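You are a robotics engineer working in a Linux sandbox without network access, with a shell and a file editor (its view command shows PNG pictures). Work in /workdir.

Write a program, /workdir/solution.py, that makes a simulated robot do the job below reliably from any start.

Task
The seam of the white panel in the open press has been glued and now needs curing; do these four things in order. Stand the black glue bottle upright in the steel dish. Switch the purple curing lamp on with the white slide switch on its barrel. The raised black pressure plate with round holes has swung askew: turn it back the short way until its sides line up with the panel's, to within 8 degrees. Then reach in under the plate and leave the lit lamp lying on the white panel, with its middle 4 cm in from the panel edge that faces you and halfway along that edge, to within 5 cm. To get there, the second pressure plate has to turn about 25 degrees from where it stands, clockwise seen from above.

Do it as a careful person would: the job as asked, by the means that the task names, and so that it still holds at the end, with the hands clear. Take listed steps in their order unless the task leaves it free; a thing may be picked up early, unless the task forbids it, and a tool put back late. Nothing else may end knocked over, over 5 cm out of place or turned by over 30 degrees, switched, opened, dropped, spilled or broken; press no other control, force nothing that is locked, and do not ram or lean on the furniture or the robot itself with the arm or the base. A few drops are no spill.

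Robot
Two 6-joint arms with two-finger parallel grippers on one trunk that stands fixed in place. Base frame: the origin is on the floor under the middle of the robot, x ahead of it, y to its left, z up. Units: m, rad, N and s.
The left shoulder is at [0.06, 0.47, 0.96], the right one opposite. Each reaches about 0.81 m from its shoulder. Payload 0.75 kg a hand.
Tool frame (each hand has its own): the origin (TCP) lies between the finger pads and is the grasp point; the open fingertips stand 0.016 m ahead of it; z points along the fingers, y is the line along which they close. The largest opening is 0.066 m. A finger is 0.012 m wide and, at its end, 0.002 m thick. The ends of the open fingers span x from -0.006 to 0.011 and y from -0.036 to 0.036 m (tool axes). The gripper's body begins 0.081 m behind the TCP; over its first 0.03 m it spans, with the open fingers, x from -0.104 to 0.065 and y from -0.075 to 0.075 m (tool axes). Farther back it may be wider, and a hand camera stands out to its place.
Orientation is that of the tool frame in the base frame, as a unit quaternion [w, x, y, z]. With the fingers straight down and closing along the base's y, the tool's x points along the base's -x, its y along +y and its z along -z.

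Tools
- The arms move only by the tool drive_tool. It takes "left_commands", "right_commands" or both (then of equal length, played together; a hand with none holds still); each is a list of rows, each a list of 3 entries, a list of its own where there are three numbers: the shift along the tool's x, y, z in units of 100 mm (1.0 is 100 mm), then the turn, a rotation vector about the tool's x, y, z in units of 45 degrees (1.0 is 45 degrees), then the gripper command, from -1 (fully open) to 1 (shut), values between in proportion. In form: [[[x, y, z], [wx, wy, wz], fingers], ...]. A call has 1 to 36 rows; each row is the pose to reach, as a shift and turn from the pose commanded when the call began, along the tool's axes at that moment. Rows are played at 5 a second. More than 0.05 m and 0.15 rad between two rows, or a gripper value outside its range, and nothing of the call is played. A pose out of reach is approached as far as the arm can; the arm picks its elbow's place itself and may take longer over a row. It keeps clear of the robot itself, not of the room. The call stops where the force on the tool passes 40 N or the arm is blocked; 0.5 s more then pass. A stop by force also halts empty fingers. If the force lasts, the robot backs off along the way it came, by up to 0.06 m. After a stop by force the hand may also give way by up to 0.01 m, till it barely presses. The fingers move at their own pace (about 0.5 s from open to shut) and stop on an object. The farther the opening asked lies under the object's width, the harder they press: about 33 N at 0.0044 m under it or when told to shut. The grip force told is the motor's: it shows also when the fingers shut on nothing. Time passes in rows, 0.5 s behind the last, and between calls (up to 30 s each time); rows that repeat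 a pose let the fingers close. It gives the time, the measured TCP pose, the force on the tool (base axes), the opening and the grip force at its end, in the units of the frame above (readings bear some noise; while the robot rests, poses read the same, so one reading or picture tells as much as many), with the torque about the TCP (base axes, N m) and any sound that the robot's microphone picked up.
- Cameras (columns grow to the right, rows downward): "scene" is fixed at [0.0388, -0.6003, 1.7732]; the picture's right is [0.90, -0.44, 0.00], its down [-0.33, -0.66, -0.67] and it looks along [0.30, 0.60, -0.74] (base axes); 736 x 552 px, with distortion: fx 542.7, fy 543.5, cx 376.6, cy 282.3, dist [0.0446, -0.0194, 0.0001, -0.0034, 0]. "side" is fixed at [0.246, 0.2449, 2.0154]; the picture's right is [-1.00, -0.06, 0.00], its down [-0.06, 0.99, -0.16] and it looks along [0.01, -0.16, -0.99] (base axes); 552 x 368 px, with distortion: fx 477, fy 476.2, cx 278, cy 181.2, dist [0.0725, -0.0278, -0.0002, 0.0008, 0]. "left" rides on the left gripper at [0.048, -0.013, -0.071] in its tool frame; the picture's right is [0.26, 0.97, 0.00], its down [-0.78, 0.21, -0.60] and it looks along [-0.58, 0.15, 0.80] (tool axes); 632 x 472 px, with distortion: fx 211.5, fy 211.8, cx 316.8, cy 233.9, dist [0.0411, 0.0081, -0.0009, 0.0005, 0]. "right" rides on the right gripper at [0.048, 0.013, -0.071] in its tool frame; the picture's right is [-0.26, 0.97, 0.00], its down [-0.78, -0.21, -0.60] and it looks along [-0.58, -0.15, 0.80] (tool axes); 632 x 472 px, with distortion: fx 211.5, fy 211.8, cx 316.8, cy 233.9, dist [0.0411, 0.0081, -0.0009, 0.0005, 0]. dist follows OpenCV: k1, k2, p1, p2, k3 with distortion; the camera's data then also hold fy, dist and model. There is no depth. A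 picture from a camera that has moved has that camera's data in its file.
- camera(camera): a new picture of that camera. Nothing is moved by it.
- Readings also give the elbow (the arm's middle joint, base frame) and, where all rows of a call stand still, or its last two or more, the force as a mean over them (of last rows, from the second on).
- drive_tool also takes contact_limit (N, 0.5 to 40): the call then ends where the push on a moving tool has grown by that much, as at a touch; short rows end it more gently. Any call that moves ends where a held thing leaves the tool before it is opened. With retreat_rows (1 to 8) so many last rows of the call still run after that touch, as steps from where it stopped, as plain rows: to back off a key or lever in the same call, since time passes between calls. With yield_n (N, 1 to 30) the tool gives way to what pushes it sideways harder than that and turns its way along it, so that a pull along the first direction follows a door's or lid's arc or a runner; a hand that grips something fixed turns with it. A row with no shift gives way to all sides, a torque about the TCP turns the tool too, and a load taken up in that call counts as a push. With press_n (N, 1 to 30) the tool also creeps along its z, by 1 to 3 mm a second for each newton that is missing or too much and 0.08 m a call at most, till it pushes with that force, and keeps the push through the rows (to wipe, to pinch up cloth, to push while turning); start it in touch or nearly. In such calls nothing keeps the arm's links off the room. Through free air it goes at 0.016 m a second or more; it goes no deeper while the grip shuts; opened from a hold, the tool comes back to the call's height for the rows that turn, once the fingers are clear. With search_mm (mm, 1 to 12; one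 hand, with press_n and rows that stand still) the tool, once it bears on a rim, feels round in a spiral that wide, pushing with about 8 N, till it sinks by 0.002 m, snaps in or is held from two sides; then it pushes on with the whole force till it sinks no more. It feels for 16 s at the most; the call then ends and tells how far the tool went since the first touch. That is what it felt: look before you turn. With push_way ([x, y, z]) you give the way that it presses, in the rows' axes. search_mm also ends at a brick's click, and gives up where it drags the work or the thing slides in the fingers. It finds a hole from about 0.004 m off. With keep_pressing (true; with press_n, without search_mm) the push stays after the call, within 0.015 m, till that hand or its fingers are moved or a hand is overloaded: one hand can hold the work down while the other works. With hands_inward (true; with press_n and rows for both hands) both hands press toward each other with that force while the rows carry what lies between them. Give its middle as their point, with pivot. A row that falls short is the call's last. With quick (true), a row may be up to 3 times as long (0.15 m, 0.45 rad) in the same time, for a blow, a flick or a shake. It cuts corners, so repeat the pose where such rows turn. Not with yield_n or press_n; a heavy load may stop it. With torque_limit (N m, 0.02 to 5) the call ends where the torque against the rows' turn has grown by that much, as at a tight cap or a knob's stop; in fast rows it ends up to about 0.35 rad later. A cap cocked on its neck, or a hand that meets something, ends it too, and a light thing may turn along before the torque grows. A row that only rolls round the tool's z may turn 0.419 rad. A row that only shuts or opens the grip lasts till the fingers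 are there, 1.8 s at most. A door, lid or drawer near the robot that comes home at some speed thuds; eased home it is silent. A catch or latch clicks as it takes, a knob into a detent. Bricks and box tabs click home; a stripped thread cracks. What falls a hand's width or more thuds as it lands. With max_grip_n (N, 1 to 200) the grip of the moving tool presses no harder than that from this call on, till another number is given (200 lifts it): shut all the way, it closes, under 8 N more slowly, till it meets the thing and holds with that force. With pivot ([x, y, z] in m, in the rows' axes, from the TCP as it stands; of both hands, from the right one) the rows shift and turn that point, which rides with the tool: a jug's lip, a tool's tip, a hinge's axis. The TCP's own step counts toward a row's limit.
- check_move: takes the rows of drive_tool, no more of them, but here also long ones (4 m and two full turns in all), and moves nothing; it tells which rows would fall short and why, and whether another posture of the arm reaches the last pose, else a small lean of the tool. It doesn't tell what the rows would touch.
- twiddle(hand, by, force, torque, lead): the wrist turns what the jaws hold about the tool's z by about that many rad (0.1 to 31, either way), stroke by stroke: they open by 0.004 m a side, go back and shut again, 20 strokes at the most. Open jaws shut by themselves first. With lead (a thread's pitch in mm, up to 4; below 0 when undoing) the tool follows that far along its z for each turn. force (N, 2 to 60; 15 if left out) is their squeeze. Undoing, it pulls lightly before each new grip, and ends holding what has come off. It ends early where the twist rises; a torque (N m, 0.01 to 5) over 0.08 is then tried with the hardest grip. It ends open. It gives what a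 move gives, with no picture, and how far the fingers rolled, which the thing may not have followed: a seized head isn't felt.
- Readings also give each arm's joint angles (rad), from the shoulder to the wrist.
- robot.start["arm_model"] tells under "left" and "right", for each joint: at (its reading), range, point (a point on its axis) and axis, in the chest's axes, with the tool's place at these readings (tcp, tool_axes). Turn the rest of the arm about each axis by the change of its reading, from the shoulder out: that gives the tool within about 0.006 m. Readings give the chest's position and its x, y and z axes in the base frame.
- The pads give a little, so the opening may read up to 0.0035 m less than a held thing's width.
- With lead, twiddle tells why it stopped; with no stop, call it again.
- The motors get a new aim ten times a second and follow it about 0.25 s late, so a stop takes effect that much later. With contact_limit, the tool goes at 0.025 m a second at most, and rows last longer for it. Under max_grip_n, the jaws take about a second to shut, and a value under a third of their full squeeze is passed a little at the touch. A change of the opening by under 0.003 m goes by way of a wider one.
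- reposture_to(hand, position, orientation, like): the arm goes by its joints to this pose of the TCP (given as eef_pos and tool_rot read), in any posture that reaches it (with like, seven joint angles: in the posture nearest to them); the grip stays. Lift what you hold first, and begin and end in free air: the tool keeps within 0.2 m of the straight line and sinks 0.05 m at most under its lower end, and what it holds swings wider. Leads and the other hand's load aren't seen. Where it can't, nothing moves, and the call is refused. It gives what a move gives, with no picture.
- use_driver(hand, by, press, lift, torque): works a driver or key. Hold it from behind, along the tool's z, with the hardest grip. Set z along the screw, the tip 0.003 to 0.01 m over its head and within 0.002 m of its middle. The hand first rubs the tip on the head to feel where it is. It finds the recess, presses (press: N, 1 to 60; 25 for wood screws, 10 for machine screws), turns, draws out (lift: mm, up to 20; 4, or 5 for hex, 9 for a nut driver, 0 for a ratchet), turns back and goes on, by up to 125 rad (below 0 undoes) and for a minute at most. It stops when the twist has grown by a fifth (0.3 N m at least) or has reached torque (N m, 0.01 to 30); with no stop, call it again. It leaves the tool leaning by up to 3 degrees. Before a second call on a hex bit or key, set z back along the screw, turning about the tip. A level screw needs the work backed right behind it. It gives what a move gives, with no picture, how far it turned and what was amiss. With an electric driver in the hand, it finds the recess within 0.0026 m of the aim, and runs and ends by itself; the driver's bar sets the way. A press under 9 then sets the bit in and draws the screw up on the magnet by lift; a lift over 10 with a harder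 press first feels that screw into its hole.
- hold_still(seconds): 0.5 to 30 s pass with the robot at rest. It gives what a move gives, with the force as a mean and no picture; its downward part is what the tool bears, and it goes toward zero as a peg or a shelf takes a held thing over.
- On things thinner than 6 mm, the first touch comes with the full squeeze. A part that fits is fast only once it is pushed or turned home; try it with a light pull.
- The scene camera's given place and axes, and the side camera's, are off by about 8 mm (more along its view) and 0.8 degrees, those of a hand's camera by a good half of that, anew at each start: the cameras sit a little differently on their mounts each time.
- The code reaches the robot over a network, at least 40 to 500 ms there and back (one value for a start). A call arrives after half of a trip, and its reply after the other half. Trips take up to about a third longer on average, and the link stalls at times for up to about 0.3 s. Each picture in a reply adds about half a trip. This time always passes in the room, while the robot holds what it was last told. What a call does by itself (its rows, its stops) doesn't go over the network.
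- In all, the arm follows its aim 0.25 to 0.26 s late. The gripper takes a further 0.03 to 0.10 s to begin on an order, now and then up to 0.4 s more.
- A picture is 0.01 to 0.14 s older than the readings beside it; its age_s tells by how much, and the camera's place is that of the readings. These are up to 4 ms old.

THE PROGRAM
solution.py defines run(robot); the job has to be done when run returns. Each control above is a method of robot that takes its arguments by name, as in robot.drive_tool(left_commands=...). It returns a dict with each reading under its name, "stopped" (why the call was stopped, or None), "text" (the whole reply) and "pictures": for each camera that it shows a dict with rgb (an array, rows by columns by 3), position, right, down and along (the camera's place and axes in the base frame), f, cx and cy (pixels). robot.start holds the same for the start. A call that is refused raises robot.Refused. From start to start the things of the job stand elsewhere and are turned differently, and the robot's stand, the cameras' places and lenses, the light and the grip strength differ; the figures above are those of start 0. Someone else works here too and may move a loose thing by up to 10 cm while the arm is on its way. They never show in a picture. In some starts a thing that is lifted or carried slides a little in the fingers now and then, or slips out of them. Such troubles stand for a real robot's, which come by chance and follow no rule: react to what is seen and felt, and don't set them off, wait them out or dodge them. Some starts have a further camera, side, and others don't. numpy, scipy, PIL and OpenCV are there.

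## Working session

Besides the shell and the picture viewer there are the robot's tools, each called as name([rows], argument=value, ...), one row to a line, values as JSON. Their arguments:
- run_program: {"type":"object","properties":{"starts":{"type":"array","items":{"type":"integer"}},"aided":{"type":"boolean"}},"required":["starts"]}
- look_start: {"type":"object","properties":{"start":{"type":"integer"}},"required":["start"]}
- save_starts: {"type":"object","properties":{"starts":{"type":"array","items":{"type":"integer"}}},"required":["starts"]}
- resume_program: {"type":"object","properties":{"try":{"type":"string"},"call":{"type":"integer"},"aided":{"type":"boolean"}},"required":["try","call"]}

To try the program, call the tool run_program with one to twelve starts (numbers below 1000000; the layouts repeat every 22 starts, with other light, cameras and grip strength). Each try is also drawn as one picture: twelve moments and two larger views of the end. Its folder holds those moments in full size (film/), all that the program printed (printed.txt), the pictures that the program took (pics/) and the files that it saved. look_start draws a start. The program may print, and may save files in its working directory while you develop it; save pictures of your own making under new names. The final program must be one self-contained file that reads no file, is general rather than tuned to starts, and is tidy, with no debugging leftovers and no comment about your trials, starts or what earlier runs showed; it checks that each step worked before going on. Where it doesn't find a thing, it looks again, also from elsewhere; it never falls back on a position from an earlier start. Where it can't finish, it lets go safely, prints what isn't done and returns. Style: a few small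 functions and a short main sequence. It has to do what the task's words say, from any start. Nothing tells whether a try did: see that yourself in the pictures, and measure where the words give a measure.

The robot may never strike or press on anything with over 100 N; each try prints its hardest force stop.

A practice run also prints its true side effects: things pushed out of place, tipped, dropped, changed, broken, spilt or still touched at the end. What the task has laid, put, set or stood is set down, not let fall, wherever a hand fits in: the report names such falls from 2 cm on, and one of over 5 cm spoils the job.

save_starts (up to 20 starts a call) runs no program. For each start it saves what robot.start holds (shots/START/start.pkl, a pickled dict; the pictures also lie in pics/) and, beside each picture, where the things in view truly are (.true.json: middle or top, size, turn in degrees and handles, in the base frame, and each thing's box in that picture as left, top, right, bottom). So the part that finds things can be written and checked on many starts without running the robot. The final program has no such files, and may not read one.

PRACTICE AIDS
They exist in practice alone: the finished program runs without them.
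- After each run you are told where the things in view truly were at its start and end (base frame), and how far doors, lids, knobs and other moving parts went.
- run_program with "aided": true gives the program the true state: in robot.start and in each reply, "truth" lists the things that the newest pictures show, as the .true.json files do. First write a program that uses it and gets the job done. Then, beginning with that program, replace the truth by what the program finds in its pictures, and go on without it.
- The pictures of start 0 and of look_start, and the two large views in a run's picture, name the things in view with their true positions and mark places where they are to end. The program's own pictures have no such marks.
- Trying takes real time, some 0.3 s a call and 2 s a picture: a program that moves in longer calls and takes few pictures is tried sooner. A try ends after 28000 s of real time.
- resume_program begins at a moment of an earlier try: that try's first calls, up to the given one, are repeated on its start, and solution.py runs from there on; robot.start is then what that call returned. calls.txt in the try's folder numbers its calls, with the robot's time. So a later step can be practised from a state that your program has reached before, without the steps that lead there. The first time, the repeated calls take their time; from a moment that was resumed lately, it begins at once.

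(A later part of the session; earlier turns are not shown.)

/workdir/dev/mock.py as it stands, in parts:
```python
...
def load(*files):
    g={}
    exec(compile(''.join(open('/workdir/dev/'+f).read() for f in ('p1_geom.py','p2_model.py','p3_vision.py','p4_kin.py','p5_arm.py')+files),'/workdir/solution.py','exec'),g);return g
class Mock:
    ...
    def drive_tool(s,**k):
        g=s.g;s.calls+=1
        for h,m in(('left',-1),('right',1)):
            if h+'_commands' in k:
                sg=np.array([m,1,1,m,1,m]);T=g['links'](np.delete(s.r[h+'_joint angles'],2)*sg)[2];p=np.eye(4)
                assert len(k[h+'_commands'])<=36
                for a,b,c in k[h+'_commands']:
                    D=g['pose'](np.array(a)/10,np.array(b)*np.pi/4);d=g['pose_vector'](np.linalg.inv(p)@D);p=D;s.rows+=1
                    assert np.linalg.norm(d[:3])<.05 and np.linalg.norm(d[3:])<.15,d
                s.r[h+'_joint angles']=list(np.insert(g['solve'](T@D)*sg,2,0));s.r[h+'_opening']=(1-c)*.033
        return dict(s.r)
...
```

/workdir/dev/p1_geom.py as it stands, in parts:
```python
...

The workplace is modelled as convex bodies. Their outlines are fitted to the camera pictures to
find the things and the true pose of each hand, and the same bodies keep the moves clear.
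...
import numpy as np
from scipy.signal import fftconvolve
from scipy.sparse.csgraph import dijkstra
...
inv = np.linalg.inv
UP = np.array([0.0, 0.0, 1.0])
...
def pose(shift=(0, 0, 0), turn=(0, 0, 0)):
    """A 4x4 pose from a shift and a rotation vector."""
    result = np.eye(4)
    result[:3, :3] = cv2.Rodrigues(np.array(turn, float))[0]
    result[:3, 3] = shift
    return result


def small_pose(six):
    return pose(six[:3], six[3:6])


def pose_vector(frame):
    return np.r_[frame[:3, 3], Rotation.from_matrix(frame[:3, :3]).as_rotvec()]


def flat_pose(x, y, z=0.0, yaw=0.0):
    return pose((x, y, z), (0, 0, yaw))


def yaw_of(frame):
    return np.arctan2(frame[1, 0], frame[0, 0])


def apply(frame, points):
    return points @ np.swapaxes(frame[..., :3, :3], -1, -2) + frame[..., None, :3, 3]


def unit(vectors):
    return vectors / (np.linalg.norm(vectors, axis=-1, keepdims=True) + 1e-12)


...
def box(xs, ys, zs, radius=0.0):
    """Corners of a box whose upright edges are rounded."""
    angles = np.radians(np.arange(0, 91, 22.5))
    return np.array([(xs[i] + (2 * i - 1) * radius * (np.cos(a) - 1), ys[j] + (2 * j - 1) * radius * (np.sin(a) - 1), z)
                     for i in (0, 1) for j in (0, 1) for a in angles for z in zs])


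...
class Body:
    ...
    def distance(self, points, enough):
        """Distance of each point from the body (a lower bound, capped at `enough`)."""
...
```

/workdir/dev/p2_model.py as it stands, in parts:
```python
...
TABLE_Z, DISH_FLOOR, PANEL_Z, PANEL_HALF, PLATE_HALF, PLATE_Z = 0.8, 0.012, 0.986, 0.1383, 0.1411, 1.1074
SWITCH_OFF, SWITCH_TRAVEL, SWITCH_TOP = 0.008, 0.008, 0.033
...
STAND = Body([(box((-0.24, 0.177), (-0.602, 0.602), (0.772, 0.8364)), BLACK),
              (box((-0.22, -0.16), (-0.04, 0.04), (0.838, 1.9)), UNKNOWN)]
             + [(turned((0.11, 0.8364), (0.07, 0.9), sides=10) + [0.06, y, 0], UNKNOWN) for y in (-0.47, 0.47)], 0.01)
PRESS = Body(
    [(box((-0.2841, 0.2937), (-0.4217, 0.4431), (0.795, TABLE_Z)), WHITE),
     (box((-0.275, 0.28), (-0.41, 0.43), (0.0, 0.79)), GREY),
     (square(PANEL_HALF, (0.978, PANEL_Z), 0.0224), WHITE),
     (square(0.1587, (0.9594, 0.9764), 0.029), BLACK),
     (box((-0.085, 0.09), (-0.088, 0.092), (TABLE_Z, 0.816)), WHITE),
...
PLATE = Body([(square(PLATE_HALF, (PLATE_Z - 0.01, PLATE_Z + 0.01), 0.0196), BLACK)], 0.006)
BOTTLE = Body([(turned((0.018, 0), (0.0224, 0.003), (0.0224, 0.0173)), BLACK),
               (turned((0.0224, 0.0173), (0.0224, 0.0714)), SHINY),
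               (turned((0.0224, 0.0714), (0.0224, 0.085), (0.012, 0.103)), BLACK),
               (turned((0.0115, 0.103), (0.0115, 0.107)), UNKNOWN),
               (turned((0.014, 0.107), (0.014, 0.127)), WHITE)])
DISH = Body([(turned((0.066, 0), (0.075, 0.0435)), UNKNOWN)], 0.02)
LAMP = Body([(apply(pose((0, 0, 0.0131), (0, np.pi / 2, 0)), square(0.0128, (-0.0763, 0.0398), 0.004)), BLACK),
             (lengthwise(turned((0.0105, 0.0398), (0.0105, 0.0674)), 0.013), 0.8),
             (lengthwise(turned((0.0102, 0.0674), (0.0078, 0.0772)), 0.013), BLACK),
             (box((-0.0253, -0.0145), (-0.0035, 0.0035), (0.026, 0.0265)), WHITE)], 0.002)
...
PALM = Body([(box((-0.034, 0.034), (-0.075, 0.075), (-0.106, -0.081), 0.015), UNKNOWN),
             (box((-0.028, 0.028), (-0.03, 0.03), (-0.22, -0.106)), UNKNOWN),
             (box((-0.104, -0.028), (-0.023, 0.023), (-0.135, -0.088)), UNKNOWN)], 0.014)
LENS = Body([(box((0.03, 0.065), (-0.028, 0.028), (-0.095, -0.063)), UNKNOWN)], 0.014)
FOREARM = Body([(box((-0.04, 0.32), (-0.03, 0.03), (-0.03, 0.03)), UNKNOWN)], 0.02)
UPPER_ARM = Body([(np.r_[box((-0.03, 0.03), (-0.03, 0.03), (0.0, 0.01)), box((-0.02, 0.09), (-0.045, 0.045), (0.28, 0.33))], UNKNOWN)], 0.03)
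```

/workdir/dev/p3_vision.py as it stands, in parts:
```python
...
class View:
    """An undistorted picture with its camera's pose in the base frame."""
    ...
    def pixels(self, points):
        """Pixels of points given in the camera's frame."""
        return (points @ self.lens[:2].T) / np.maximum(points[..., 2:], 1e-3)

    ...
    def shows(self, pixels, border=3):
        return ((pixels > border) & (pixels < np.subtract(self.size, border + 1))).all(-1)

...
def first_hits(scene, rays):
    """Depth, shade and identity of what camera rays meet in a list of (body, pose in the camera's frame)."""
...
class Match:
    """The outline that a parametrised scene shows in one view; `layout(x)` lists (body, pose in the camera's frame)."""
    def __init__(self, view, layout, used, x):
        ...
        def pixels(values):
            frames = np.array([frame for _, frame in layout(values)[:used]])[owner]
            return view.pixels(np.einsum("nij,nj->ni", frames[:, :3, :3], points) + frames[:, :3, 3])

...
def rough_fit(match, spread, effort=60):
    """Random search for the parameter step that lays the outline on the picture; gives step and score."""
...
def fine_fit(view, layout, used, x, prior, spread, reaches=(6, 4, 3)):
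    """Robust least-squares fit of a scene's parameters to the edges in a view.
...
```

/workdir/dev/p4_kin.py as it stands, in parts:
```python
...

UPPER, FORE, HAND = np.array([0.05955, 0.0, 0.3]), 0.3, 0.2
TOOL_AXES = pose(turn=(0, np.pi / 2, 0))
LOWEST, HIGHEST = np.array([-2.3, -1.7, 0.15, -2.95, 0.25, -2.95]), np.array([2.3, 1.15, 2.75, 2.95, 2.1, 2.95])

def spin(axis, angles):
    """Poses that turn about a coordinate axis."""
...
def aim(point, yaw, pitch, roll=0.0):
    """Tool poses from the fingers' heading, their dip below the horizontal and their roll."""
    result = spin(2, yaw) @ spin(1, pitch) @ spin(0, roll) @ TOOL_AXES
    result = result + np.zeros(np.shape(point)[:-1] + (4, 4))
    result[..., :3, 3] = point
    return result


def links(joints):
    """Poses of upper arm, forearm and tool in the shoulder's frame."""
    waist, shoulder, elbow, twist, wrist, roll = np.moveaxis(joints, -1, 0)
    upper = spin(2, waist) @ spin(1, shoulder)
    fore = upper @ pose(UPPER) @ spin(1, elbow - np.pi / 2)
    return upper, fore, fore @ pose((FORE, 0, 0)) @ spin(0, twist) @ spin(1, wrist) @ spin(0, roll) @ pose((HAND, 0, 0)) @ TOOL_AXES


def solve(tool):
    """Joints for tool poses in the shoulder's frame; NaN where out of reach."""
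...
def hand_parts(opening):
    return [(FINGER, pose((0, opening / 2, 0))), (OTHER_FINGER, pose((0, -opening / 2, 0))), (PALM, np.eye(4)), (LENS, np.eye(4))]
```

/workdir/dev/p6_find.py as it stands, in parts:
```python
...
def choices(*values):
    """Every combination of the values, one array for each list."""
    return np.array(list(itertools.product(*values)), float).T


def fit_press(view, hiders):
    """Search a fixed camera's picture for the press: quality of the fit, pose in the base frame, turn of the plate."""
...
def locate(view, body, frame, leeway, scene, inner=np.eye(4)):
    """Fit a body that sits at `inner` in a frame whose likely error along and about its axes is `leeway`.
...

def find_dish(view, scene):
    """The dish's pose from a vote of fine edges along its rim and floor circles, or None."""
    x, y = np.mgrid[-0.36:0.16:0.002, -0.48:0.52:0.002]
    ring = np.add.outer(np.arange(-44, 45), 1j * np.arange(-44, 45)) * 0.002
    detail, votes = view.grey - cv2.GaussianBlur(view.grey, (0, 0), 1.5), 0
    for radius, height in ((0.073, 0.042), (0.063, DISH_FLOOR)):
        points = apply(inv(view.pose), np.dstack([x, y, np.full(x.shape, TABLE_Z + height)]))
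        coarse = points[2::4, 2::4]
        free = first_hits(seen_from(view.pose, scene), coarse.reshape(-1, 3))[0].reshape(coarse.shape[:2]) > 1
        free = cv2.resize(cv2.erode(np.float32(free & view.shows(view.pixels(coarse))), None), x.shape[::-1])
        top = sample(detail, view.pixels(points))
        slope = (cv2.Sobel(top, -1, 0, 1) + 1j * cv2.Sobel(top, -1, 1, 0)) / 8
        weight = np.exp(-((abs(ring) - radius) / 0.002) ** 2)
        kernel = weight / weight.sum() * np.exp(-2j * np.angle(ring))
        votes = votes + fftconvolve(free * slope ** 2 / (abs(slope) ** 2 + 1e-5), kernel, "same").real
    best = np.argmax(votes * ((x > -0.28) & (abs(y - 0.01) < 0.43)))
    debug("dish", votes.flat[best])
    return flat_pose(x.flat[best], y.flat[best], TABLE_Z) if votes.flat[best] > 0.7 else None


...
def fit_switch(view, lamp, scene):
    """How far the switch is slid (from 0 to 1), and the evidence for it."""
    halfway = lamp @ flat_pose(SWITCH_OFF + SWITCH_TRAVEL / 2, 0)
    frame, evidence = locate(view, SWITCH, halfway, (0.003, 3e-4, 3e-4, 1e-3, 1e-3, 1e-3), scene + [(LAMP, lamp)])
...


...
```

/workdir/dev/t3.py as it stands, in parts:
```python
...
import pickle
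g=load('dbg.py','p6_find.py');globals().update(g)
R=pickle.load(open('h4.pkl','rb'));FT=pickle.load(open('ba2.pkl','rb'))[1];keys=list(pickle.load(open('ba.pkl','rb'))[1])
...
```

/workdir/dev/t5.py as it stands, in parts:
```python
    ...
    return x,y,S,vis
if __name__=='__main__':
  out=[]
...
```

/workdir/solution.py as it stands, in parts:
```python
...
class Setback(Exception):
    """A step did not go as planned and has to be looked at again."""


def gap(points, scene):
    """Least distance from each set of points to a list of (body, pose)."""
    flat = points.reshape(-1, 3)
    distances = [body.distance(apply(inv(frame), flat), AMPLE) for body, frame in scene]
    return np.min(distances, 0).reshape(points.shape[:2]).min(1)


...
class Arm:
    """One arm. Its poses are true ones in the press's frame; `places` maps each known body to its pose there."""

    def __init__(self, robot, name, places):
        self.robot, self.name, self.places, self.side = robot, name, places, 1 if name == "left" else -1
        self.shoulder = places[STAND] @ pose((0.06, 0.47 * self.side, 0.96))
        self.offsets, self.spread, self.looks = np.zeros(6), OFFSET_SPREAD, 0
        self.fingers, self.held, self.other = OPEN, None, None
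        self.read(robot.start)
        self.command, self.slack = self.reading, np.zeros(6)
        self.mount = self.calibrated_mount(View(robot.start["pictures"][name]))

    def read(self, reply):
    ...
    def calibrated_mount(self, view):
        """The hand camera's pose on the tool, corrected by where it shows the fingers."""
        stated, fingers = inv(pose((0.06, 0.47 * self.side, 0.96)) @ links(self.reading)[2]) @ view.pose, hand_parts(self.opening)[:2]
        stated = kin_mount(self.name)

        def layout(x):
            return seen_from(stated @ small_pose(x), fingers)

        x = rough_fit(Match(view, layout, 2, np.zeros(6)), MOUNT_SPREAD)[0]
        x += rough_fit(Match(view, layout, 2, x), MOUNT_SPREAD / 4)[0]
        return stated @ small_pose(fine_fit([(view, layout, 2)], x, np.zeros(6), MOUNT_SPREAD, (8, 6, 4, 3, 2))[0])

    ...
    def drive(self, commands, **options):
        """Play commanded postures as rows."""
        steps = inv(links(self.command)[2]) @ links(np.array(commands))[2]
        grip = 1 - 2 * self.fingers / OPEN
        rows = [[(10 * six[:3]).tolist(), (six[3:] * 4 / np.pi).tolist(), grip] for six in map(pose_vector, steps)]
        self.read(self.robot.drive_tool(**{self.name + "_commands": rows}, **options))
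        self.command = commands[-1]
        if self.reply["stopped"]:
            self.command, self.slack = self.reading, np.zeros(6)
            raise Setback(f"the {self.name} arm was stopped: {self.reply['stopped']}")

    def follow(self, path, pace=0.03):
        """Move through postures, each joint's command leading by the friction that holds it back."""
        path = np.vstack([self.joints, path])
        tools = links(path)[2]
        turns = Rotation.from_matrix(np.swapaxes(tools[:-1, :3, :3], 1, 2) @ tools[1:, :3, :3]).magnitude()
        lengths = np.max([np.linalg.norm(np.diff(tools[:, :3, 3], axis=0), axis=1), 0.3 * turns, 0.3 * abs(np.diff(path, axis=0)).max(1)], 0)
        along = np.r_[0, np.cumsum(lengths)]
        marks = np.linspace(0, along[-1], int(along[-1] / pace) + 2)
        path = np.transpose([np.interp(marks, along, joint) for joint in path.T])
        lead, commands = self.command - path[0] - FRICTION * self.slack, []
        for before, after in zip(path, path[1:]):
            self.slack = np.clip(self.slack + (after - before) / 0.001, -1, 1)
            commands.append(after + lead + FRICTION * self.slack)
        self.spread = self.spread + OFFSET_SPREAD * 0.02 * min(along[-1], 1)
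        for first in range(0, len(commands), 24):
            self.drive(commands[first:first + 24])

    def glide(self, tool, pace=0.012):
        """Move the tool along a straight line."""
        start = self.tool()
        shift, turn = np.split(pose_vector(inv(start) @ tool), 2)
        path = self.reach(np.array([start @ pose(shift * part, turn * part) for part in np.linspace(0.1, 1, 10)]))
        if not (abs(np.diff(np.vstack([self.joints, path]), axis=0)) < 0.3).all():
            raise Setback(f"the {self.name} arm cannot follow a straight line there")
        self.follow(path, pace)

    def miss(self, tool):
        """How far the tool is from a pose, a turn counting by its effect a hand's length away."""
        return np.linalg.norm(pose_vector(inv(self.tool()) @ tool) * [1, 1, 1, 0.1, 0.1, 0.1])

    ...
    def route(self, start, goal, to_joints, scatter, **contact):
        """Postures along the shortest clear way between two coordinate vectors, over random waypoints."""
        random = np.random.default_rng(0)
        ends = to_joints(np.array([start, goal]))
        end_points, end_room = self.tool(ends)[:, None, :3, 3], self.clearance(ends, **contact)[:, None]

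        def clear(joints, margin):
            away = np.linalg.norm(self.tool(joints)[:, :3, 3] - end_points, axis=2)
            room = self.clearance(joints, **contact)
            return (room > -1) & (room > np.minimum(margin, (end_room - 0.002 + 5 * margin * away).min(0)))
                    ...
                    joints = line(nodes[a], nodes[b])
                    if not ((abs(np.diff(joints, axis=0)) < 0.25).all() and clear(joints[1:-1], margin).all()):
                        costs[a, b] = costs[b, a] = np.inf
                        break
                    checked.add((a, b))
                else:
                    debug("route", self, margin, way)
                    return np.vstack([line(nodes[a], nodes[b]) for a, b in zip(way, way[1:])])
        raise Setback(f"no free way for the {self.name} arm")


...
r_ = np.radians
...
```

```bash
cd /workdir/dev; cat > p5_arm.py <<'E'

# ---------------------------------------------------------------- the arms

OPEN, AMPLE = 0.066, 0.03
FRICTION = np.array([0.002, 0.011, 0.007, 0.003, 0.004, 0.004])
ERROR_SPREAD = np.diag([0.03, 0.025, 0.025, 0.06, 0.03, 0.035, 0.008, 0.008]) ** 2
DRIFT_SPREAD = ERROR_SPREAD * [1, 1, 1, 1, 1, 1, 0, 0]
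MOUNT_SPREAD = np.diag([0.004, 0.004, 0.008, 0.005, 0.005, 0.005]) ** 2


class Setback(Exception):
    """A step did not go as planned and has to be looked at again."""


def gap(points, scene):
    """Least distance from each set of points to a list of (body, pose)."""
    flat = points.reshape(-1, 3)
    distances = [body.distance(apply(inv(frame), flat), AMPLE) for body, frame in scene]
    return np.min(distances, 0).reshape(points.shape[:2]).min(1)


def seen_from(camera, scene):
    to_camera = inv(camera)
    return [(body, to_camera @ frame) for body, frame in scene]


def raised(frames, height):
    return pose(height * UP) @ frames


def backed(tools, distance):
    return tools @ pose((0, 0, -distance))


class Arm:
    """One arm. Its poses are true ones in the press's frame; `places` maps each known body to its pose there.

    `errors` holds what the joint readings are off by, then the shift of the robot's base from where it was thought to be.
    """

    def __init__(self, robot, name, places):
        self.robot, self.name, self.places, self.side = robot, name, places, 1 if name == "left" else -1
        self.errors, self.spread, self.calibrated = np.zeros(8), ERROR_SPREAD, False
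        self.fingers, self.held, self.other = OPEN, None, None
        self.read(robot.start)
        self.command, self.slack, self.friction = self.reading, np.zeros(6), FRICTION
        self.mount = self.calibrated_mount(View(robot.start["pictures"][name]))

    def read(self, reply):
        mirror = -self.side
        self.reading = np.delete(reply[self.name + "_joint angles"], 2) * [mirror, 1, 1, mirror, 1, mirror]
        self.opening = reply[self.name + "_opening"]

    def base(self, errors):
        return flat_pose(*errors[6:8]) @ self.places[STAND]

    @property
    def shoulder(self):
        return self.base(self.errors) @ pose(SHOULDER * [1, self.side, 1])

    @property
    def joints(self):
        return self.reading + self.errors[:6]

    def tool(self, joints=None):
        return self.shoulder @ links(self.joints if joints is None else joints)[2]

    def reach(self, tools):
        return solve(inv(self.shoulder) @ tools)

    def bodies(self):
        upper, fore, tool = self.shoulder @ np.array(links(self.joints))
        return [(body, tool @ frame) for body, frame in hand_parts(self.opening)] + [(FOREARM, fore), (UPPER_ARM, upper)]

    def calibrated_mount(self, view):
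        """The hand camera's pose on the tool, corrected by where it shows the fingers."""
        stated, fingers = inv(self.tool()) @ self.places[STAND] @ view.pose, hand_parts(self.opening)[:2]

        def layout(x):
            return seen_from(stated @ small_pose(x), fingers)

        x = rough_fit(Match(view, layout, 2, np.zeros(6)), MOUNT_SPREAD)[0]
        x += rough_fit(Match(view, layout, 2, x), MOUNT_SPREAD / 4)[0]
        return stated @ small_pose(fine_fit(view, layout, 2, x, np.zeros(6), MOUNT_SPREAD, (8, 6, 4, 3, 2))[0])

    def look(self):
        """Take a picture, and correct the arm's errors by where it shows the press and the robot's stand."""
        view = View(self.robot.camera(camera=self.name)["pictures"][self.name])
        near = seen_from(self.mount, hand_parts(self.opening)[:2] + ([self.held] if self.held else []))
        rest = [item for item in self.places.items() if item[0] not in (PRESS, STAND, PLATE)] + self.other.bodies()

        def layout(x):
            camera = self.base(x) @ pose(SHOULDER * [1, self.side, 1]) @ links(self.reading + x[:6])[2] @ self.mount
            fixed = [(PRESS, np.eye(4)), (STAND, self.base(x)), (PLATE, self.places[PLATE] @ spin(2, x[8]))]
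            return seen_from(camera, fixed + rest) + near

        x = prior = np.r_[self.errors, 0]
        spread = block_diag(self.spread, 0.03 ** 2)
        for scale in (1, 1 / 9):
            x = x + rough_fit(Match(view, layout, 3, x), spread * scale)[0]
        x, spread, found, share = fine_fit(view, layout, 3, x, prior, spread, (6, 4, 3, 3))
        before = self.tool()
        if found > (30 if self.calibrated else 80) and share > 0.45:
            self.errors, self.spread, self.calibrated = x[:8], spread[:8, :8] + 0.002 * DRIFT_SPREAD, True
        view.pose, view.hiders = self.tool() @ self.mount, self.bodies()[:2] + self.other.bodies()
        debug("look", self, view, before, found, share)
        return view

    def clearance(self, joints, opening=None, held=None, touching=(), floor=None):
        """Free space around the arm in each posture; being near a joint's limit counts as being near a body.

        Fingers and the held thing may meet the bodies in `touching`, and a support at height `floor`.
        """
        frames, held = np.array(links(joints)), held or self.held
        wrist_out = np.linalg.norm(frames[2, :, :2, 3] - HAND * frames[2, :, :2, 2], axis=1)
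        result = np.minimum(0.1 * np.minimum(joints - LOWEST, HIGHEST - joints).min(1), wrist_out - 0.1)
        result = np.where(result > 0, result, -1.0)
        grasping = hand_parts(self.opening if opening is None else opening)[:2] + ([held] if held else [])
        tips = np.vstack([apply(frame, body.skin) for body, frame in grasping])
        scene = [item for item in self.places.items() if not held or item[0] is not held[0]] + self.other.bodies()
        valid = np.flatnonzero(result > 0)
        for some in (valid[first:first + 200] for first in range(0, len(valid), 200)):
            upper, fore, tool = self.shoulder @ frames[:, some]
            soft = apply(tool, tips)
            if floor is not None:
                soft[..., 2][(soft[..., 2] > floor - 0.008) & (soft[..., 2] < floor + AMPLE)] = floor + AMPLE
            hard = np.hstack([apply(tool, PALM.skin), apply(tool, LENS.skin), apply(fore, FOREARM.skin), apply(upper, UPPER_ARM.skin)])
            result[some] = np.min([result[some], gap(hard, scene), gap(soft, [item for item in scene if item[0] not in touching])], 0)
        return result

    def room(self, *tools, **contact):
        """The least clearance over several arrays of tool poses that are passed in turn."""
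        joints = self.reach(np.array(tools))
        steady = (abs(np.diff(joints, axis=0)) < 0.8).all((0, 2))
        return np.where(steady, np.min([self.clearance(some, **contact) for some in joints], 0), -1.0)

    def drive(self, commands):
        """Play commanded postures as rows."""
        steps = inv(links(self.command)[2]) @ links(np.array(commands))[2]
        grip = 1 - 2 * self.fingers / OPEN
        rows = [[(10 * six[:3]).tolist(), (six[3:] * 4 / np.pi).tolist(), grip] for six in map(pose_vector, steps)]
        reply = self.robot.drive_tool(**{self.name + "_commands": rows})
        self.read(reply)
        self.command = commands[-1]
        if reply["stopped"]:
            self.command, self.slack = self.reading, np.zeros(6)
            raise Setback(f"the {self.name} arm was stopped: {reply['stopped']}")

    def follow(self, path, pace=0.03):
        """Move through postures, each joint's command leading by the friction that holds it back."""
        path = np.vstack([self.joints, path])
        tools = links(path)[2]
        turns = Rotation.from_matrix(np.swapaxes(tools[:-1, :3, :3], 1, 2) @ tools[1:, :3, :3]).magnitude()
        shifts = np.linalg.norm(np.diff(tools[:, :3, 3], axis=0), axis=1)
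        along = np.r_[0, np.cumsum(np.max([shifts, 0.3 * turns, 0.3 * abs(np.diff(path, axis=0)).max(1)], 0))]
        marks = np.linspace(0, along[-1], int(along[-1] / pace) + 2)
        path = np.transpose([np.interp(marks, along, joint) for joint in path.T])
        lead, commands = self.command - path[0] - self.friction * self.slack, []
        for before, after in zip(path, path[1:]):
            self.slack = np.clip(self.slack + (after - before) / 0.001, -1, 1)
            commands.append(after + lead + self.friction * self.slack)
        self.spread = self.spread + 0.02 * min(along[-1], 1) * DRIFT_SPREAD
        for first in range(0, len(commands), 24):
            self.drive(commands[first:first + 24])

    def glide(self, tool, pace=0.012):
        """Move the tool along a straight line."""
        start = self.tool()
        shift, turn = np.split(pose_vector(inv(start) @ tool), 2)
        path = self.reach(np.array([start @ pose(shift * part, turn * part) for part in np.linspace(0.1, 1, 10)]))
        if not (abs(np.diff(np.vstack([self.joints, path]), axis=0)) < 0.3).all():
            raise Setback(f"the {self.name} arm cannot follow a straight line there")
        self.follow(path, pace)

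    def miss(self, tool):
        """How far the tool is from a pose, a turn counting by its effect a hand's length away."""
        return np.linalg.norm(pose_vector(inv(self.tool()) @ tool) * [1, 1, 1, 0.1, 0.1, 0.1])

    def settle(self, tool, tolerance=0.002):
        """Glide to a pose in free air and work off what is left of the way, learning the joints' friction."""
        for count in range(5):
            if self.miss(tool) < tolerance:
                break
            slack, start = self.slack, self.joints
            self.glide(tool)
            turned_back = (slack * self.slack < -0.9) & ((self.joints - start) * self.slack > 0.001)
            short = (self.reach(tool) - self.joints) * self.slack
            self.friction = np.clip(self.friction + 0.35 * turned_back * short, 0.3 * FRICTION, 1.6 * FRICTION)
        debug("settle", self, tool, count)

    def press_down(self, point, excess, lowest):
        """Lower the tool over a point until the command leads by `excess`; says whether it met something."""
        tool, lead = self.tool(), 0.0
        tool[:2, 3] = point[:2]
        while lead < excess and self.tool()[2, 3] > lowest:
            tool[2, 3] = self.tool()[2, 3] - 0.005
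            self.glide(tool)
            short = self.tool()[2, 3] - tool[2, 3]
            lead = lead + short if short > 0.002 else 0.0
        debug("down", self, point, lead)
        return lead >= excess

    def grip(self, opening):
        self.fingers = opening
        self.drive([self.command] * 4)

    def way_to(self, goal):
        """A free way to a posture."""
        return self.route(self.joints, goal, lambda joints: joints, np.array([0.25, 0.3, 0.25, 0.4, 0.3, 0.4]))

    def level_way(self, start, goal, **contact):
        """A free way between two tool poses on which the held thing tilts no more than it has to."""
        def to_joints(nodes):
            tools = np.tile(start, (len(nodes), 1, 1))
            tools[:, :3, :3], tools[:, :3, 3] = Rotation.from_rotvec(nodes[:, 3:]).as_matrix() @ start[:3, :3], nodes[:, :3]
            return self.reach(tools)

        ends = np.r_[start[:3, 3], 0, 0, 0], np.r_[goal[:3, 3], pose_vector(goal @ inv(start))[3:]]
        return self.route(*ends, to_joints, np.array([0.05, 0.06, 0.03, 0.06, 0.06, 0.4]), **contact)

    def route(self, start, goal, to_joints, scatter, **contact):
        """Postures along the shortest clear way between two coordinate vectors, over random waypoints."""
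        random, ends = np.random.default_rng(0), to_joints(np.array([start, goal]))
        end_points, end_room = self.tool(ends)[:, None, :3, 3], self.clearance(ends, **contact)[:, None]

        def clear(joints, margin):
            away = np.linalg.norm(self.tool(joints)[:, :3, 3] - end_points, axis=2)
            needed = np.maximum(end_room, -0.03) - 0.003 + 5 * margin * np.nan_to_num(away)
            return self.clearance(joints, **contact) > np.minimum(margin, needed.min(0))

        def line(a, b):
            return to_joints(np.linspace(a, b, int(6 * abs((b - a) / scatter).max()) + 3))

        for margin, count in ((0.022, 0), (0.022, 400), (0.014, 800), (0.007, 800)):
            nodes = start + random.uniform(-0.15, 1.15, (count, 1)).clip(0, 1) * (goal - start)
            nodes += random.normal(size=nodes.shape) * scatter * random.uniform(0.1, 1.5, (count, 1))
            nodes = np.vstack([start, goal, nodes[clear(to_joints(nodes), margin)][:100] if count else nodes])
            costs, checked = np.linalg.norm((nodes[:, None] - nodes) / scatter, axis=2) + 0.2, set()
            for _ in range(300):
                after, way = dijkstra(costs, indices=1, return_predecessors=True)[1], [0]
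                while after[way[-1]] >= 0:
                    way.append(after[way[-1]])
                if way[-1] != 1:
                    break
                for a, b in (leg for leg in zip(way, way[1:]) if leg not in checked):
                    joints = line(nodes[a], nodes[b])
                    if not ((abs(np.diff(joints, axis=0)) < 0.35).all() and clear(joints[1:-1], margin).all()):
                        costs[a, b] = costs[b, a] = np.inf
                        break
                    checked.add((a, b))
                else:
                    debug("route", self, margin, way)
                    return np.vstack([line(nodes[a], nodes[b]) for a, b in zip(way, way[1:])])
        raise Setback(f"no free way for the {self.name} arm")

    def go(self, tool):
        self.follow(self.way_to(self.reach(tool)))

    def park(self):
        home = HOME * [self.side, 1, 1, 1, 1, 1]
        if abs(self.joints - home).max() > 0.15:
            self.follow(self.way_to(home))

E
python3 - <<'E'
s=open('p4_kin.py').read()
s=s.replace("UPPER, FORE, HAND = np.array([0.05955, 0.0, 0.3]), 0.3, 0.2","SHOULDER, UPPER, FORE, HAND = np.array([0.06, 0.47, 0.96]), np.array([0.05955, 0.0, 0.3]), 0.3, 0.2")
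s=s.replace("LOWEST, HIGHEST = np.array([-2.3, -1.7, 0.15, -2.95, 0.25, -2.95]), np.array([2.3, 1.15, 2.75, 2.95, 2.1, 2.95])",
"LOWEST, HIGHEST = np.array([-2.6, -1.8, 0.2, -3.03, 0.1, -3.03]), np.array([2.6, 1.2, 2.95, 3.03, 2.17, 3.03])\nHOME = np.array([-0.5, -0.45, 1.7, 0.0, 1.75, 0.0])")
open('p4_kin.py','w').write(s)
s=open('p1_geom.py').read()
s=s.replace("from scipy.signal","from scipy.linalg import block_diag\nfrom scipy.signal")
open('p1_geom.py','w').write(s)
s=open('p6_find.py').read()
s=s.replace("def find_dish(view, scene):","def find_dish(view, scene, *_):")
s+='''
def find_plate(view, scene, last, _):
    """The pressure plate's pose, or None."""
    frame, evidence = locate(view, PLATE, last, (0.001, 0.001, 0.001, 0.002, 0.002, 0.1), scene)
    debug("plate", evidence, frame)
    return spin(2, yaw_of(frame)) if evidence > 25 else None

'''
open('p6_find.py','w').write(s)
E
cat > p7_task.py <<'E'

# ---------------------------------------------------------------- looking around

FINDERS = {LAMP: find_lamp, BOTTLE: find_bottle, DISH: find_dish, PLATE: find_plate}
MIDDLES = {LAMP: (0, 0, 0.02), BOTTLE: (0, 0, 0.06), DISH: (0, 0, 0.04), PLATE: (-PLATE_HALF, 0, PLATE_Z)}
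TABLE_SPOTS = {"left": [(-0.15, 0.27), (-0.17, 0.1), (-0.02, 0.27), (-0.18, -0.05)],
               "right": [(-0.17, -0.06), (-0.2, -0.22), (-0.17, 0.1), (-0.17, 0.25)]}


def middle(body, places):
    return apply(places[body], np.array(MIDDLES[body]))[0]


def around_it(body, view, places):
    return [item for item in places.items() if item[0] is not body] + view.hiders


def in_sight(view, point, scene):
    point = apply(inv(view.pose), point)
    return view.shows(view.pixels(point), 20)[0] and first_hits(seen_from(view.pose, scene), point)[0][0] > 0.9


def observe(arm, *wanted):
    """Look with a hand camera and bring the places up to date. The view's `seen` lists the bodies it showed."""
    view, places = arm.look(), arm.places
    view.seen = []
    for body, find in FINDERS.items():
        if arm.calibrated and not (arm.held and arm.held[0] is body):
            scene = around_it(body, view, places) + ([(arm.held[0], arm.tool() @ arm.held[1])] if arm.held else [])
            widely = body in wanted or body not in places or in_sight(view, middle(body, places), scene)
            frame = find(view, scene, places.get(body), widely)
            if frame is not None:
                debug("seen", body, frame, places)
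                places[body] = frame
                view.seen.append(body)
    return view


def viewpoint(arm, target, distance, avoid=()):
    """A tool pose from which the hand camera shows a point well, away from earlier camera positions."""
    yaw, pitch, roll, scale = choices(np.radians(range(-100, 101, 20)), np.radians(range(5, 96, 15)), [0, np.pi], [0.85, 1, 1.25])
    tools = aim(np.zeros(3), yaw, pitch, roll)
    sight = apply(arm.mount, unit(np.array([0, -0.45, 1])) * distance * scale[:, None])
    tools[:, :3, 3] = target - np.einsum("nij,nj->ni", tools[:, :3, :3], sight)
    eyes, joints = (tools @ arm.mount)[:, :3, 3], arm.reach(tools)
    fixed = [(body, arm.places[body]) for body in (PRESS, PLATE)]
    probes = target + 0.05 * np.r_[np.eye(3), -np.eye(3)[:2]] + 0.005 * UP
    shown = np.mean([first_hits(seen_from(pose(probe), fixed), eyes - probe)[0] > 1 for probe in probes], 0)
    worth = 3 * shown - 2 * abs(unit(eyes - target)[:, 2] - 0.7) - 0.1 * abs(joints - arm.joints).sum(1)
    for eye in avoid:
        worth -= 2 * np.exp(-(np.linalg.norm(eyes - eye, axis=1) / 0.1) ** 2)
    room = arm.clearance(joints)
    if room.max() < 0.025:
        raise Setback(f"the {arm.name} hand has no place to look from")
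    return tools[np.argmax(np.where(room >= 0.025, worth, -np.inf))]


def take_turn(arm):
    """Clear the other arm away, and have this one take its bearings if it has not yet."""
    arm.other.park()
    if not arm.calibrated:
        arm.park()
        observe(arm)


def survey(arm, *wanted):
    """Look from one place after another until each wanted body has been seen afresh; gives the last view."""
    missing, eyes = set(wanted), []
    for arm in (arm, arm.other):
        take_turn(arm)
        spots = [np.r_[spot, TABLE_Z + 0.03] for spot in TABLE_SPOTS[arm.name]]
        for count in range(len(spots) + 2):
            known = [middle(body, arm.places) for body in wanted if body in missing and body in arm.places]
            target = known[0] if known and count < 2 else spots[count % len(spots)]
            try:
                arm.go(viewpoint(arm, target, 0.24, eyes))
            except Setback:
                continue
            view = observe(arm, *missing)
            eyes.append(view.pose[:3, 3])
            missing -= set(view.seen)
            if not missing:
                return view
    raise Setback("a thing is nowhere to be seen")


def nearest_arm(arms, body):
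    places = arms[0].places
    if body not in places:
        return arms[body is LAMP]
    return min(arms, key=lambda arm: np.linalg.norm(arm.shoulder[:2, 3] - places[body][:2, 3]))


# ---------------------------------------------------------------- picking up and putting down


class Grips:
    """Ways to take a body: tool poses in its frame before and after the fingers have aligned it, and their drawbacks."""

    def __init__(self, body, before, after, costs, width, opening, standoff):
        self.body, self.before, self.after, self.costs = body, before, after, costs
        self.width, self.opening, self.standoff = width, opening, standoff


class Goals:
    """Poses at which a body may be put, their drawbacks, the height to come down from, and what it may stand in."""

    def __init__(self, frames, costs, hover, touching=()):
        self.frames, self.costs, self.hover, self.touching = frames, costs, hover, list(touching)


def bottle_grips():
    height, yaw, pitch, roll, short = choices([0.06, 0.074], np.radians(range(0, 360, 10)), np.radians([8, 14, 20, 26, 32, 40, 48]), [0, np.pi], [0, 0.006])
    tools = aim(height[:, None] * UP, yaw, pitch, roll)
    tools[:, :3, 3] -= short[:, None] * tools[:, :3, 2]
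    return Grips(BOTTLE, tools, tools, 0.6 * short + 0.005 * abs(pitch - 0.5), 0.045, OPEN, 0.06)


def lamp_grips(spots, pitches, ends):
    along, pitch, end, roll, lean, skew = choices(spots, np.radians(pitches), ends, [0, np.pi], [-0.22, 0, 0.22], [-0.25, 0, 0.25])
    points = np.c_[along, 0 * along, 0.004 + 0.016 * np.sin(pitch) + 0.006 * np.cos(pitch)]
    after, before = aim(points, end, pitch, roll), spin(2, skew) @ spin(0, lean) @ aim(np.zeros(3), end, pitch, roll)
    before[:, :3, 3] = points + 0.012 * abs(lean)[:, None] * UP
    return Grips(LAMP, before, after, 0.04 * abs(lean) + 0.02 * abs(skew) + 0.006 * (along > 0.04), 0.024, 0.048, 0.045)


def pick_room(arm, grips, frames):
    tools = frames @ grips.before
    tools, floor = tools.reshape(-1, 4, 4), apply(frames, grips.body.skin)[..., 2].min()
    contact = dict(opening=grips.opening, touching=[grips.body], floor=floor)
    return np.minimum(arm.room(tools, backed(tools, grips.standoff / 2), **contact), 0.004 + arm.room(backed(tools, grips.standoff), **contact))


def put_room(arm, grips, hold, goals):
    tools = goals.frames @ hold
    contact = dict(opening=grips.opening, held=(grips.body, inv(hold)), touching=goals.touching, floor=goals.frames[:, 2, 3].min())
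    return np.minimum(arm.room(tools, raised(tools, goals.hover), **contact), arm.room(backed(tools, grips.standoff), **contact))


def plan_move(arms, grips, goals, needed):
    """The arm and the grip's index that bring a body to one of the goals with most room, or None."""
    frame, options = arms[0].places[grips.body], []
    for arm in arms:
        room = pick_room(arm, grips, frame)
        order = [index for index in np.argsort(grips.costs - room) if room[index] > needed]
        for index in order[:20] + order[20::1 + len(order) // 30]:
            there = np.minimum(put_room(arm, grips, grips.after[index], goals), room[index] + 0.01)
            best = np.argmax(np.where(there > needed, there - goals.costs, -1))
            if there[best] > needed:
                worth = min(room[index], there[best]) - grips.costs[index] - goals.costs[best]
                options.append((worth, arm, index, goals.frames[best]))
    for worth, arm, index, goal in sorted(options, key=lambda option: -option[0])[:8]:
        hold = grips.after[index]
        try:
            arm.level_way(raised(frame @ hold, 0.008), raised(goal @ hold, goals.hover), opening=grips.width, held=(grips.body, inv(hold)), floor=TABLE_Z)
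            debug("plan", arm, worth, frame @ grips.before[index], goal)
            return arm, index
        except Setback:
            continue
    return None


def approach(arm, body, pose_on_body, standoff):
    """Bring the tool to a standoff from its pose on a body, and see that the body is still where it was."""
    take_turn(arm)
    planned = arm.places[body]
    arm.go(standoff(planned @ pose_on_body))
    view = observe(arm, body)
    if body not in view.seen:
        raise Setback("the thing is not in front of the hand")
    if np.linalg.norm((arm.places[body] - planned)[:3, 3]) > 0.015:
        raise Setback("the thing has been moved")
    return view


def pick_up(arm, grips, index):
    body, places = grips.body, arm.places
    arm.grip(grips.opening)
    planned = places[body]
    approach(arm, body, grips.before[index], lambda tool: backed(tool, grips.standoff))
    if body is BOTTLE and planned[2, 2] > 0.7:
        places[body] = flat_pose(*places[body][:3, 3], yaw_of(planned))
    tool = places[body] @ grips.before[index]
    arm.settle(backed(tool, grips.standoff / 2), 0.003)
    arm.settle(tool)
    arm.grip(0)
    debug("grip", arm)
    if abs(arm.opening - grips.width) > 0.007:
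        raise Setback("the fingers missed")
    arm.held = (body, inv(grips.after[index]))
    del places[body]
    arm.glide(raised(arm.tool(), 0.008))


def put_down(arm, grips, goals_now):
    """Carry the held body to the best of the goals, set it down by feel and draw back."""
    body, goal = grips.body, None
    for _ in range(3):
        goals, hold = goals_now(), inv(arm.held[1])
        worth = put_room(arm, grips, hold, goals) - goals.costs
        if goal is not None:
            worth -= 0.02 * np.array([np.linalg.norm(pose_vector(inv(goal) @ frame)[3:]) for frame in goals.frames])
        goal = goals.frames[np.argmax(worth)]
        above = raised(goal @ hold, goals.hover)
        if arm.miss(above) < 0.015:
            break
        arm.follow(arm.level_way(arm.tool(), above, floor=TABLE_Z), 0.02)
        observe(arm)
    tool = goal @ hold
    arm.settle(raised(tool, goals.hover), 0.004)
    arm.glide(raised(tool, 0.012))
    arm.press_down(tool[:3, 3], 0.007, tool[2, 3] - 0.02)
    arm.grip(grips.opening)
    arm.held, arm.places[body] = None, goal
    arm.glide(backed(arm.tool(), grips.standoff))


def move(arms, grips, goals_now, needed):
    """Take a body to one of the goals if there is a way with the needed room; gives the arm that did it, or None."""
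    plan = plan_move(arms, grips, goals_now(), needed)
    if plan:
        pick_up(plan[0], grips, plan[1])
        put_down(plan[0], grips, goals_now)
        return plan[0]


# ---------------------------------------------------------------- the four steps

LAMP_GOAL = np.array([-PANEL_HALF + 0.04, 0.0])
REAR_GRIPS = lamp_grips([-0.06], [40, 44, 48, 53], [0])
ANY_GRIPS = lamp_grips([-0.062, -0.04, -0.015, 0.01, 0.028, 0.053], [40, 46, 53, 62, 75, 90], [0, np.pi])


def stand_bottle(arms):
    places = arms[0].places

    def in_dish():
        frames = places[DISH] @ raised(spin(2, np.radians(range(0, 360, 12))), DISH_FLOOR)
        return Goals(frames, np.zeros(len(frames)), 0.055, [DISH])

    def done():
        return places[BOTTLE][2, 2] > 0.95 and np.linalg.norm((places[BOTTLE] - places[DISH])[:2, 3]) < 0.04

    survey(nearest_arm(arms, BOTTLE), BOTTLE, DISH, *([] if LAMP in places else [LAMP]))
    if not done():
        arm = move(arms, bottle_grips(), in_dish, 0.002)
        if not arm:
            raise Setback("no way to take the bottle")
        if BOTTLE not in observe(arm, BOTTLE).seen:
            survey(arm, BOTTLE)
    if not done():
        raise Setback("the bottle does not stand in the dish")


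def fetch_lamp(arms):
    """Lay the lamp out in the open, turned so that a hand can take it from behind."""
    x, y, yaw = choices([-0.21, -0.23], np.arange(-0.2, 0.16, 0.05), np.radians(range(-100, 101, 20)))
    frames = spin(2, yaw)
    frames[:, :3, 3] = np.c_[x, y, np.full(len(x), TABLE_Z)]
    frames = frames[x - 0.077 * abs(np.cos(yaw)) > -0.29]
    square_on = REAR_GRIPS.costs == 0
    holds = REAR_GRIPS.after[square_on]
    room = np.max([put_room(arm, REAR_GRIPS, hold, Goals(frames, 0, 0.02)) for arm in arms for hold in holds], 0)
    frames, room = frames[room > 0.012], room[room > 0.012]
    shifts = np.array([pose_vector(inv(arms[0].places[LAMP]) @ frame) for frame in frames])
    costs = 0.02 * np.linalg.norm(shifts[:, :2], axis=1) + 0.002 * abs(shifts[:, 5]) + 0.5 * (AMPLE - room)
    arm = move(arms, ANY_GRIPS, lambda: Goals(frames, costs, 0.015), 0.002)
    if not arm:
        raise Setback("no way to take the lamp")
    if LAMP not in observe(arm, LAMP).seen:
        survey(arm, LAMP)


def fingertip_poses(point, yaw, pitch, roll, push):
    """Tool poses with the shut fingers' foremost corner in the push direction at a point."""
    tools = aim(point, yaw, pitch, roll)
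    corners = box((-0.0017, 0.0079), (-0.003, 0.003), [0.016])
    weights = np.exp((push @ tools[:, :3, :3]) @ corners.T / 0.001)
    tools[:, :3, 3] -= np.einsum("nij,nj->ni", tools[:, :3, :3], weights @ corners / weights.sum(1, keepdims=True))
    return tools


def switch_is_on(view, places):
    """True or False as the view shows the switch, or None if it does not."""
    slide, evidence = fit_switch(view, places[LAMP], around_it(LAMP, view, places))
    debug("switch", slide, evidence)
    return slide > 0.65 if LAMP in view.seen and evidence > 6 else None


def plan_switch(arms):
    """The arm, and the tool's pose on the lamp, that press on the switch with most room, or None."""
    lamp = arms[0].places[LAMP]
    yaw, pitch, roll = np.radians(choices(range(0, 360, 15), [50, 60, 70, 80], range(0, 360, 30)))
    tools = fingertip_poses((SWITCH_OFF, 0, SWITCH_TOP), yaw, pitch, roll, -UP)
    eyes = (tools @ arms[0].mount)[:, :3, 3]
    costs = 0.015 * (1.4 - pitch) + 0.02 * (1 - unit(eyes)[:, 2])
    passed = lamp @ tools, lamp @ flat_pose(0.015, 0) @ tools, raised(lamp @ tools, 0.03)
    rooms = np.array([arm.room(*passed, opening=0, touching=[LAMP], floor=TABLE_Z) for arm in arms])
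    which, index = np.unravel_index(np.argmax(np.where(rooms > 0.01, rooms - costs, -1)), rooms.shape)
    debug("plan", arms[which], rooms[which, index], lamp @ tools[index], lamp)
    return (arms[which], tools[index]) if rooms[which, index] > 0.01 else None


def light_lamp(arms):
    places = arms[0].places
    survey(nearest_arm(arms, LAMP), LAMP)
    plan = plan_switch(arms)
    if not plan:
        fetch_lamp(arms)
        plan = plan_switch(arms)
    if not plan:
        raise Setback("no way to reach the switch")
    arm, on_switch = plan
    arm.grip(0)
    view = approach(arm, LAMP, on_switch, lambda tool: raised(tool, 0.03))
    if not switch_is_on(view, places):
        tool = places[LAMP] @ on_switch
        arm.settle(raised(tool, 0.012))
        if not arm.press_down(tool[:3, 3], 0.016, tool[2, 3] - 0.005):
            raise Setback("the fingers missed the switch")
        way = places[LAMP][:3, 0]
        for _ in range(6):
            left = SWITCH_TRAVEL + 0.004 - (arm.tool() - tool)[:3, 3] @ way
            if left > 0.001:
                arm.glide(pose(way * min(left, 0.005)) @ arm.tool())
        arm.glide(raised(arm.tool(), 0.045))
        view = observe(arm, LAMP)
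    if not switch_is_on(view, places):
        raise Setback("the switch is not seen to be on")


def push_plate(arms):
    """Push the near side of the plate at the end that stands out, until it is square with the panel."""
    places = arms[0].places
    askew = yaw_of(places[PLATE])
    yaw, pitch, roll = np.radians(choices(range(-40, 51, 10), [0, 10, 20, 30], range(0, 360, 45)))
    tools = fingertip_poses((-PLATE_HALF, 0.095 * np.sign(askew), PLATE_Z), yaw, pitch, roll, np.array([1.0, 0, 0]))
    passed = [spin(2, askew) @ flat_pose(-0.03, 0) @ tools, spin(2, askew) @ tools, spin(2, askew / 2) @ tools, tools]
    rooms = []
    for arm in arms:
        arm.places = {**places, PLATE: spin(2, askew / 2) @ flat_pose(0.05, 0)}
        rooms.append(arm.room(*passed, opening=0, touching=[PLATE]))
        arm.places = places
    which, index = np.unravel_index(np.argmax(np.array(rooms) - 0.01 * abs(yaw) - 0.01 * abs(pitch - 0.2)), np.shape(rooms))
    arm, tool = arms[which], tools[index]
    debug("plan", arm, rooms[which][index], tool, np.eye(4))
    take_turn(arm)
    arm.grip(0)
    arm.go(passed[0][index])
    observe(arm)
    arm.settle(places[PLATE] @ flat_pose(-0.01, 0) @ tool)
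    for turn in np.linspace(askew, 0, 2 + int(abs(askew) / 0.08))[1:]:
        arm.glide(spin(2, turn) @ tool, 0.006)
        places[PLATE] = spin(2, turn)
        debug("push", arm, spin(2, turn) @ tool)
    for _ in range(4):
        if (tool - arm.tool())[0, 3] > 0.0015:
            arm.glide(tool, 0.006)
            debug("push", arm, tool)
    arm.glide(flat_pose(-0.04, 0) @ arm.tool())
    return arm


def square_plate(arms):
    places = arms[0].places
    for _ in range(3):
        if abs(yaw_of(places[PLATE])) < np.radians(3):
            return
        survey(push_plate(arms), PLATE)
    raise Setback("the plate is still askew")


def lay_lamp(arms):
    places = arms[0].places

    def on_panel():
        yaw, deeper = choices(np.radians(range(-40, 41, 10)), [0.0, 0.005])
        frames = spin(2, yaw)
        frames[:, :3, 3] = np.r_[LAMP_GOAL, PANEL_Z] + np.outer(deeper, [1, 0, 0])
        return Goals(frames, 0.003 * abs(yaw) - 0.5 * deeper, 0.015)

    def done():
        return abs(places[LAMP][2, 3] - PANEL_Z) < 0.01 and np.linalg.norm(places[LAMP][:2, 3] - LAMP_GOAL) < 0.03

    survey(nearest_arm(arms, LAMP), LAMP)
    if not done():
        arm = move(arms, REAR_GRIPS, on_panel, 0.006)
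        if not arm:
            fetch_lamp(arms)
            arm = move(arms, REAR_GRIPS, on_panel, 0.002)
        if not arm:
            raise Setback("no way to bring the lamp to the panel")
        if LAMP not in observe(arm, LAMP).seen:
            survey(arm, LAMP)
    if not done():
        raise Setback("the lamp does not lie at its place")


def recover(arm):
    pass


def set_up(robot):
    places = {PRESS: np.eye(4), STAND: np.eye(4)}
    arms = [Arm(robot, name, places) for name in ("left", "right")]
    arms[0].other, arms[1].other = arms[1], arms[0]
    hiders = arms[0].bodies() + arms[1].bodies()
    pictures = robot.start["pictures"]
    quality, press, askew = max((fit_press(View(pictures[name]), hiders) for name in ("scene", "side") if name in pictures), key=lambda fit: fit[0])
    places.update({STAND: inv(press), PLATE: spin(2, askew)})
    return arms


STEPS = [("the glue bottle stands in the dish", stand_bottle), ("the lamp is switched on", light_lamp),
         ("the plate lines up with the panel", square_plate), ("the lamp lies on the panel", lay_lamp)]


def run(robot):
    arms = set_up(robot)
    for number, (name, step) in enumerate(STEPS):
        for _ in range(4):
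            try:
                print("STEP", name)
                step(arms)
                break
            except Setback as setback:
                print(f"Setback: {setback}.")
                for arm in arms:
                    recover(arm)
        else:
            print("Not done:", "; ".join(name for name, _ in STEPS[number:]))
            break
    for arm in arms:
        arm.park()
E
cat > dbg.py <<'E'

import pickle
LOG = []
NAMES = {LAMP: "lamp", BOTTLE: "bottle", DISH: "dish", PLATE: "plate"}
def say(*a):
    LOG.append(("say", " ".join(map(str, a))))
def ypr(T):
    return Rotation.from_matrix(T[:3, :3] @ TOOL_AXES[:3, :3].T).as_euler("ZYX", degrees=True).round()
def debug(kind, *a):
    if kind == "look":
        arm, view, before, found, share = a
        d = pose_vector(inv(before) @ arm.tool())
        LOG.append(("view", arm.name, view.pose, view.hiders and [(0, f) for _, f in view.hiders], {NAMES.get(b, "press" if b is PRESS else "stand"): f for b, f in arm.places.items()}, arm.held and (NAMES[arm.held[0]], arm.tool() @ arm.held[1]), arm.tool()))
        say("look", sum(e[0] == "view" for e in LOG) - 1, arm.name[0], arm.tool()[:3, 3].round(3), ypr(arm.tool()), "d", round(np.linalg.norm(d[:3]) * 1000, 1), round(np.linalg.norm(d[3:]) * 57.3, 1), round(found), round(share, 2))
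    elif kind == "settle":
        say("settle", a[2], round(a[0].miss(a[1]) * 1000, 1), (a[0].friction * 1000).round())
    elif kind == "route":
        if len(a[2]) > 2: say("route", a[1], len(a[2]))
    elif kind == "plan":
        say("plan", a[0].name, round(a[1] * 1000), a[2][:3, 3].round(3), ypr(a[2]), "to", a[3][:3, 3].round(3), round(np.degrees(yaw_of(a[3]))))
    elif kind == "seen":
        b, f, places = a
        say("  seen", NAMES[b], f[:3, 3].round(3), round(np.degrees(yaw_of(f)), 1), round(f[2, 2], 2))
    elif kind == "down":
        say("down", ((a[0].tool()[:3, 3] - a[1]) * 1000).round(1), round(a[2] * 1000))
    elif kind == "push":
        say("push", ((a[0].tool() - a[1])[:3, 3] * 1000).round(1))
    elif kind == "grip":
        say("grip", a[0].opening)
    elif kind == "plate":
        say("    plate", round(a[0]), round(np.degrees(yaw_of(a[1])), 1))
    elif kind in ("bottle", "lamp", "dish"):
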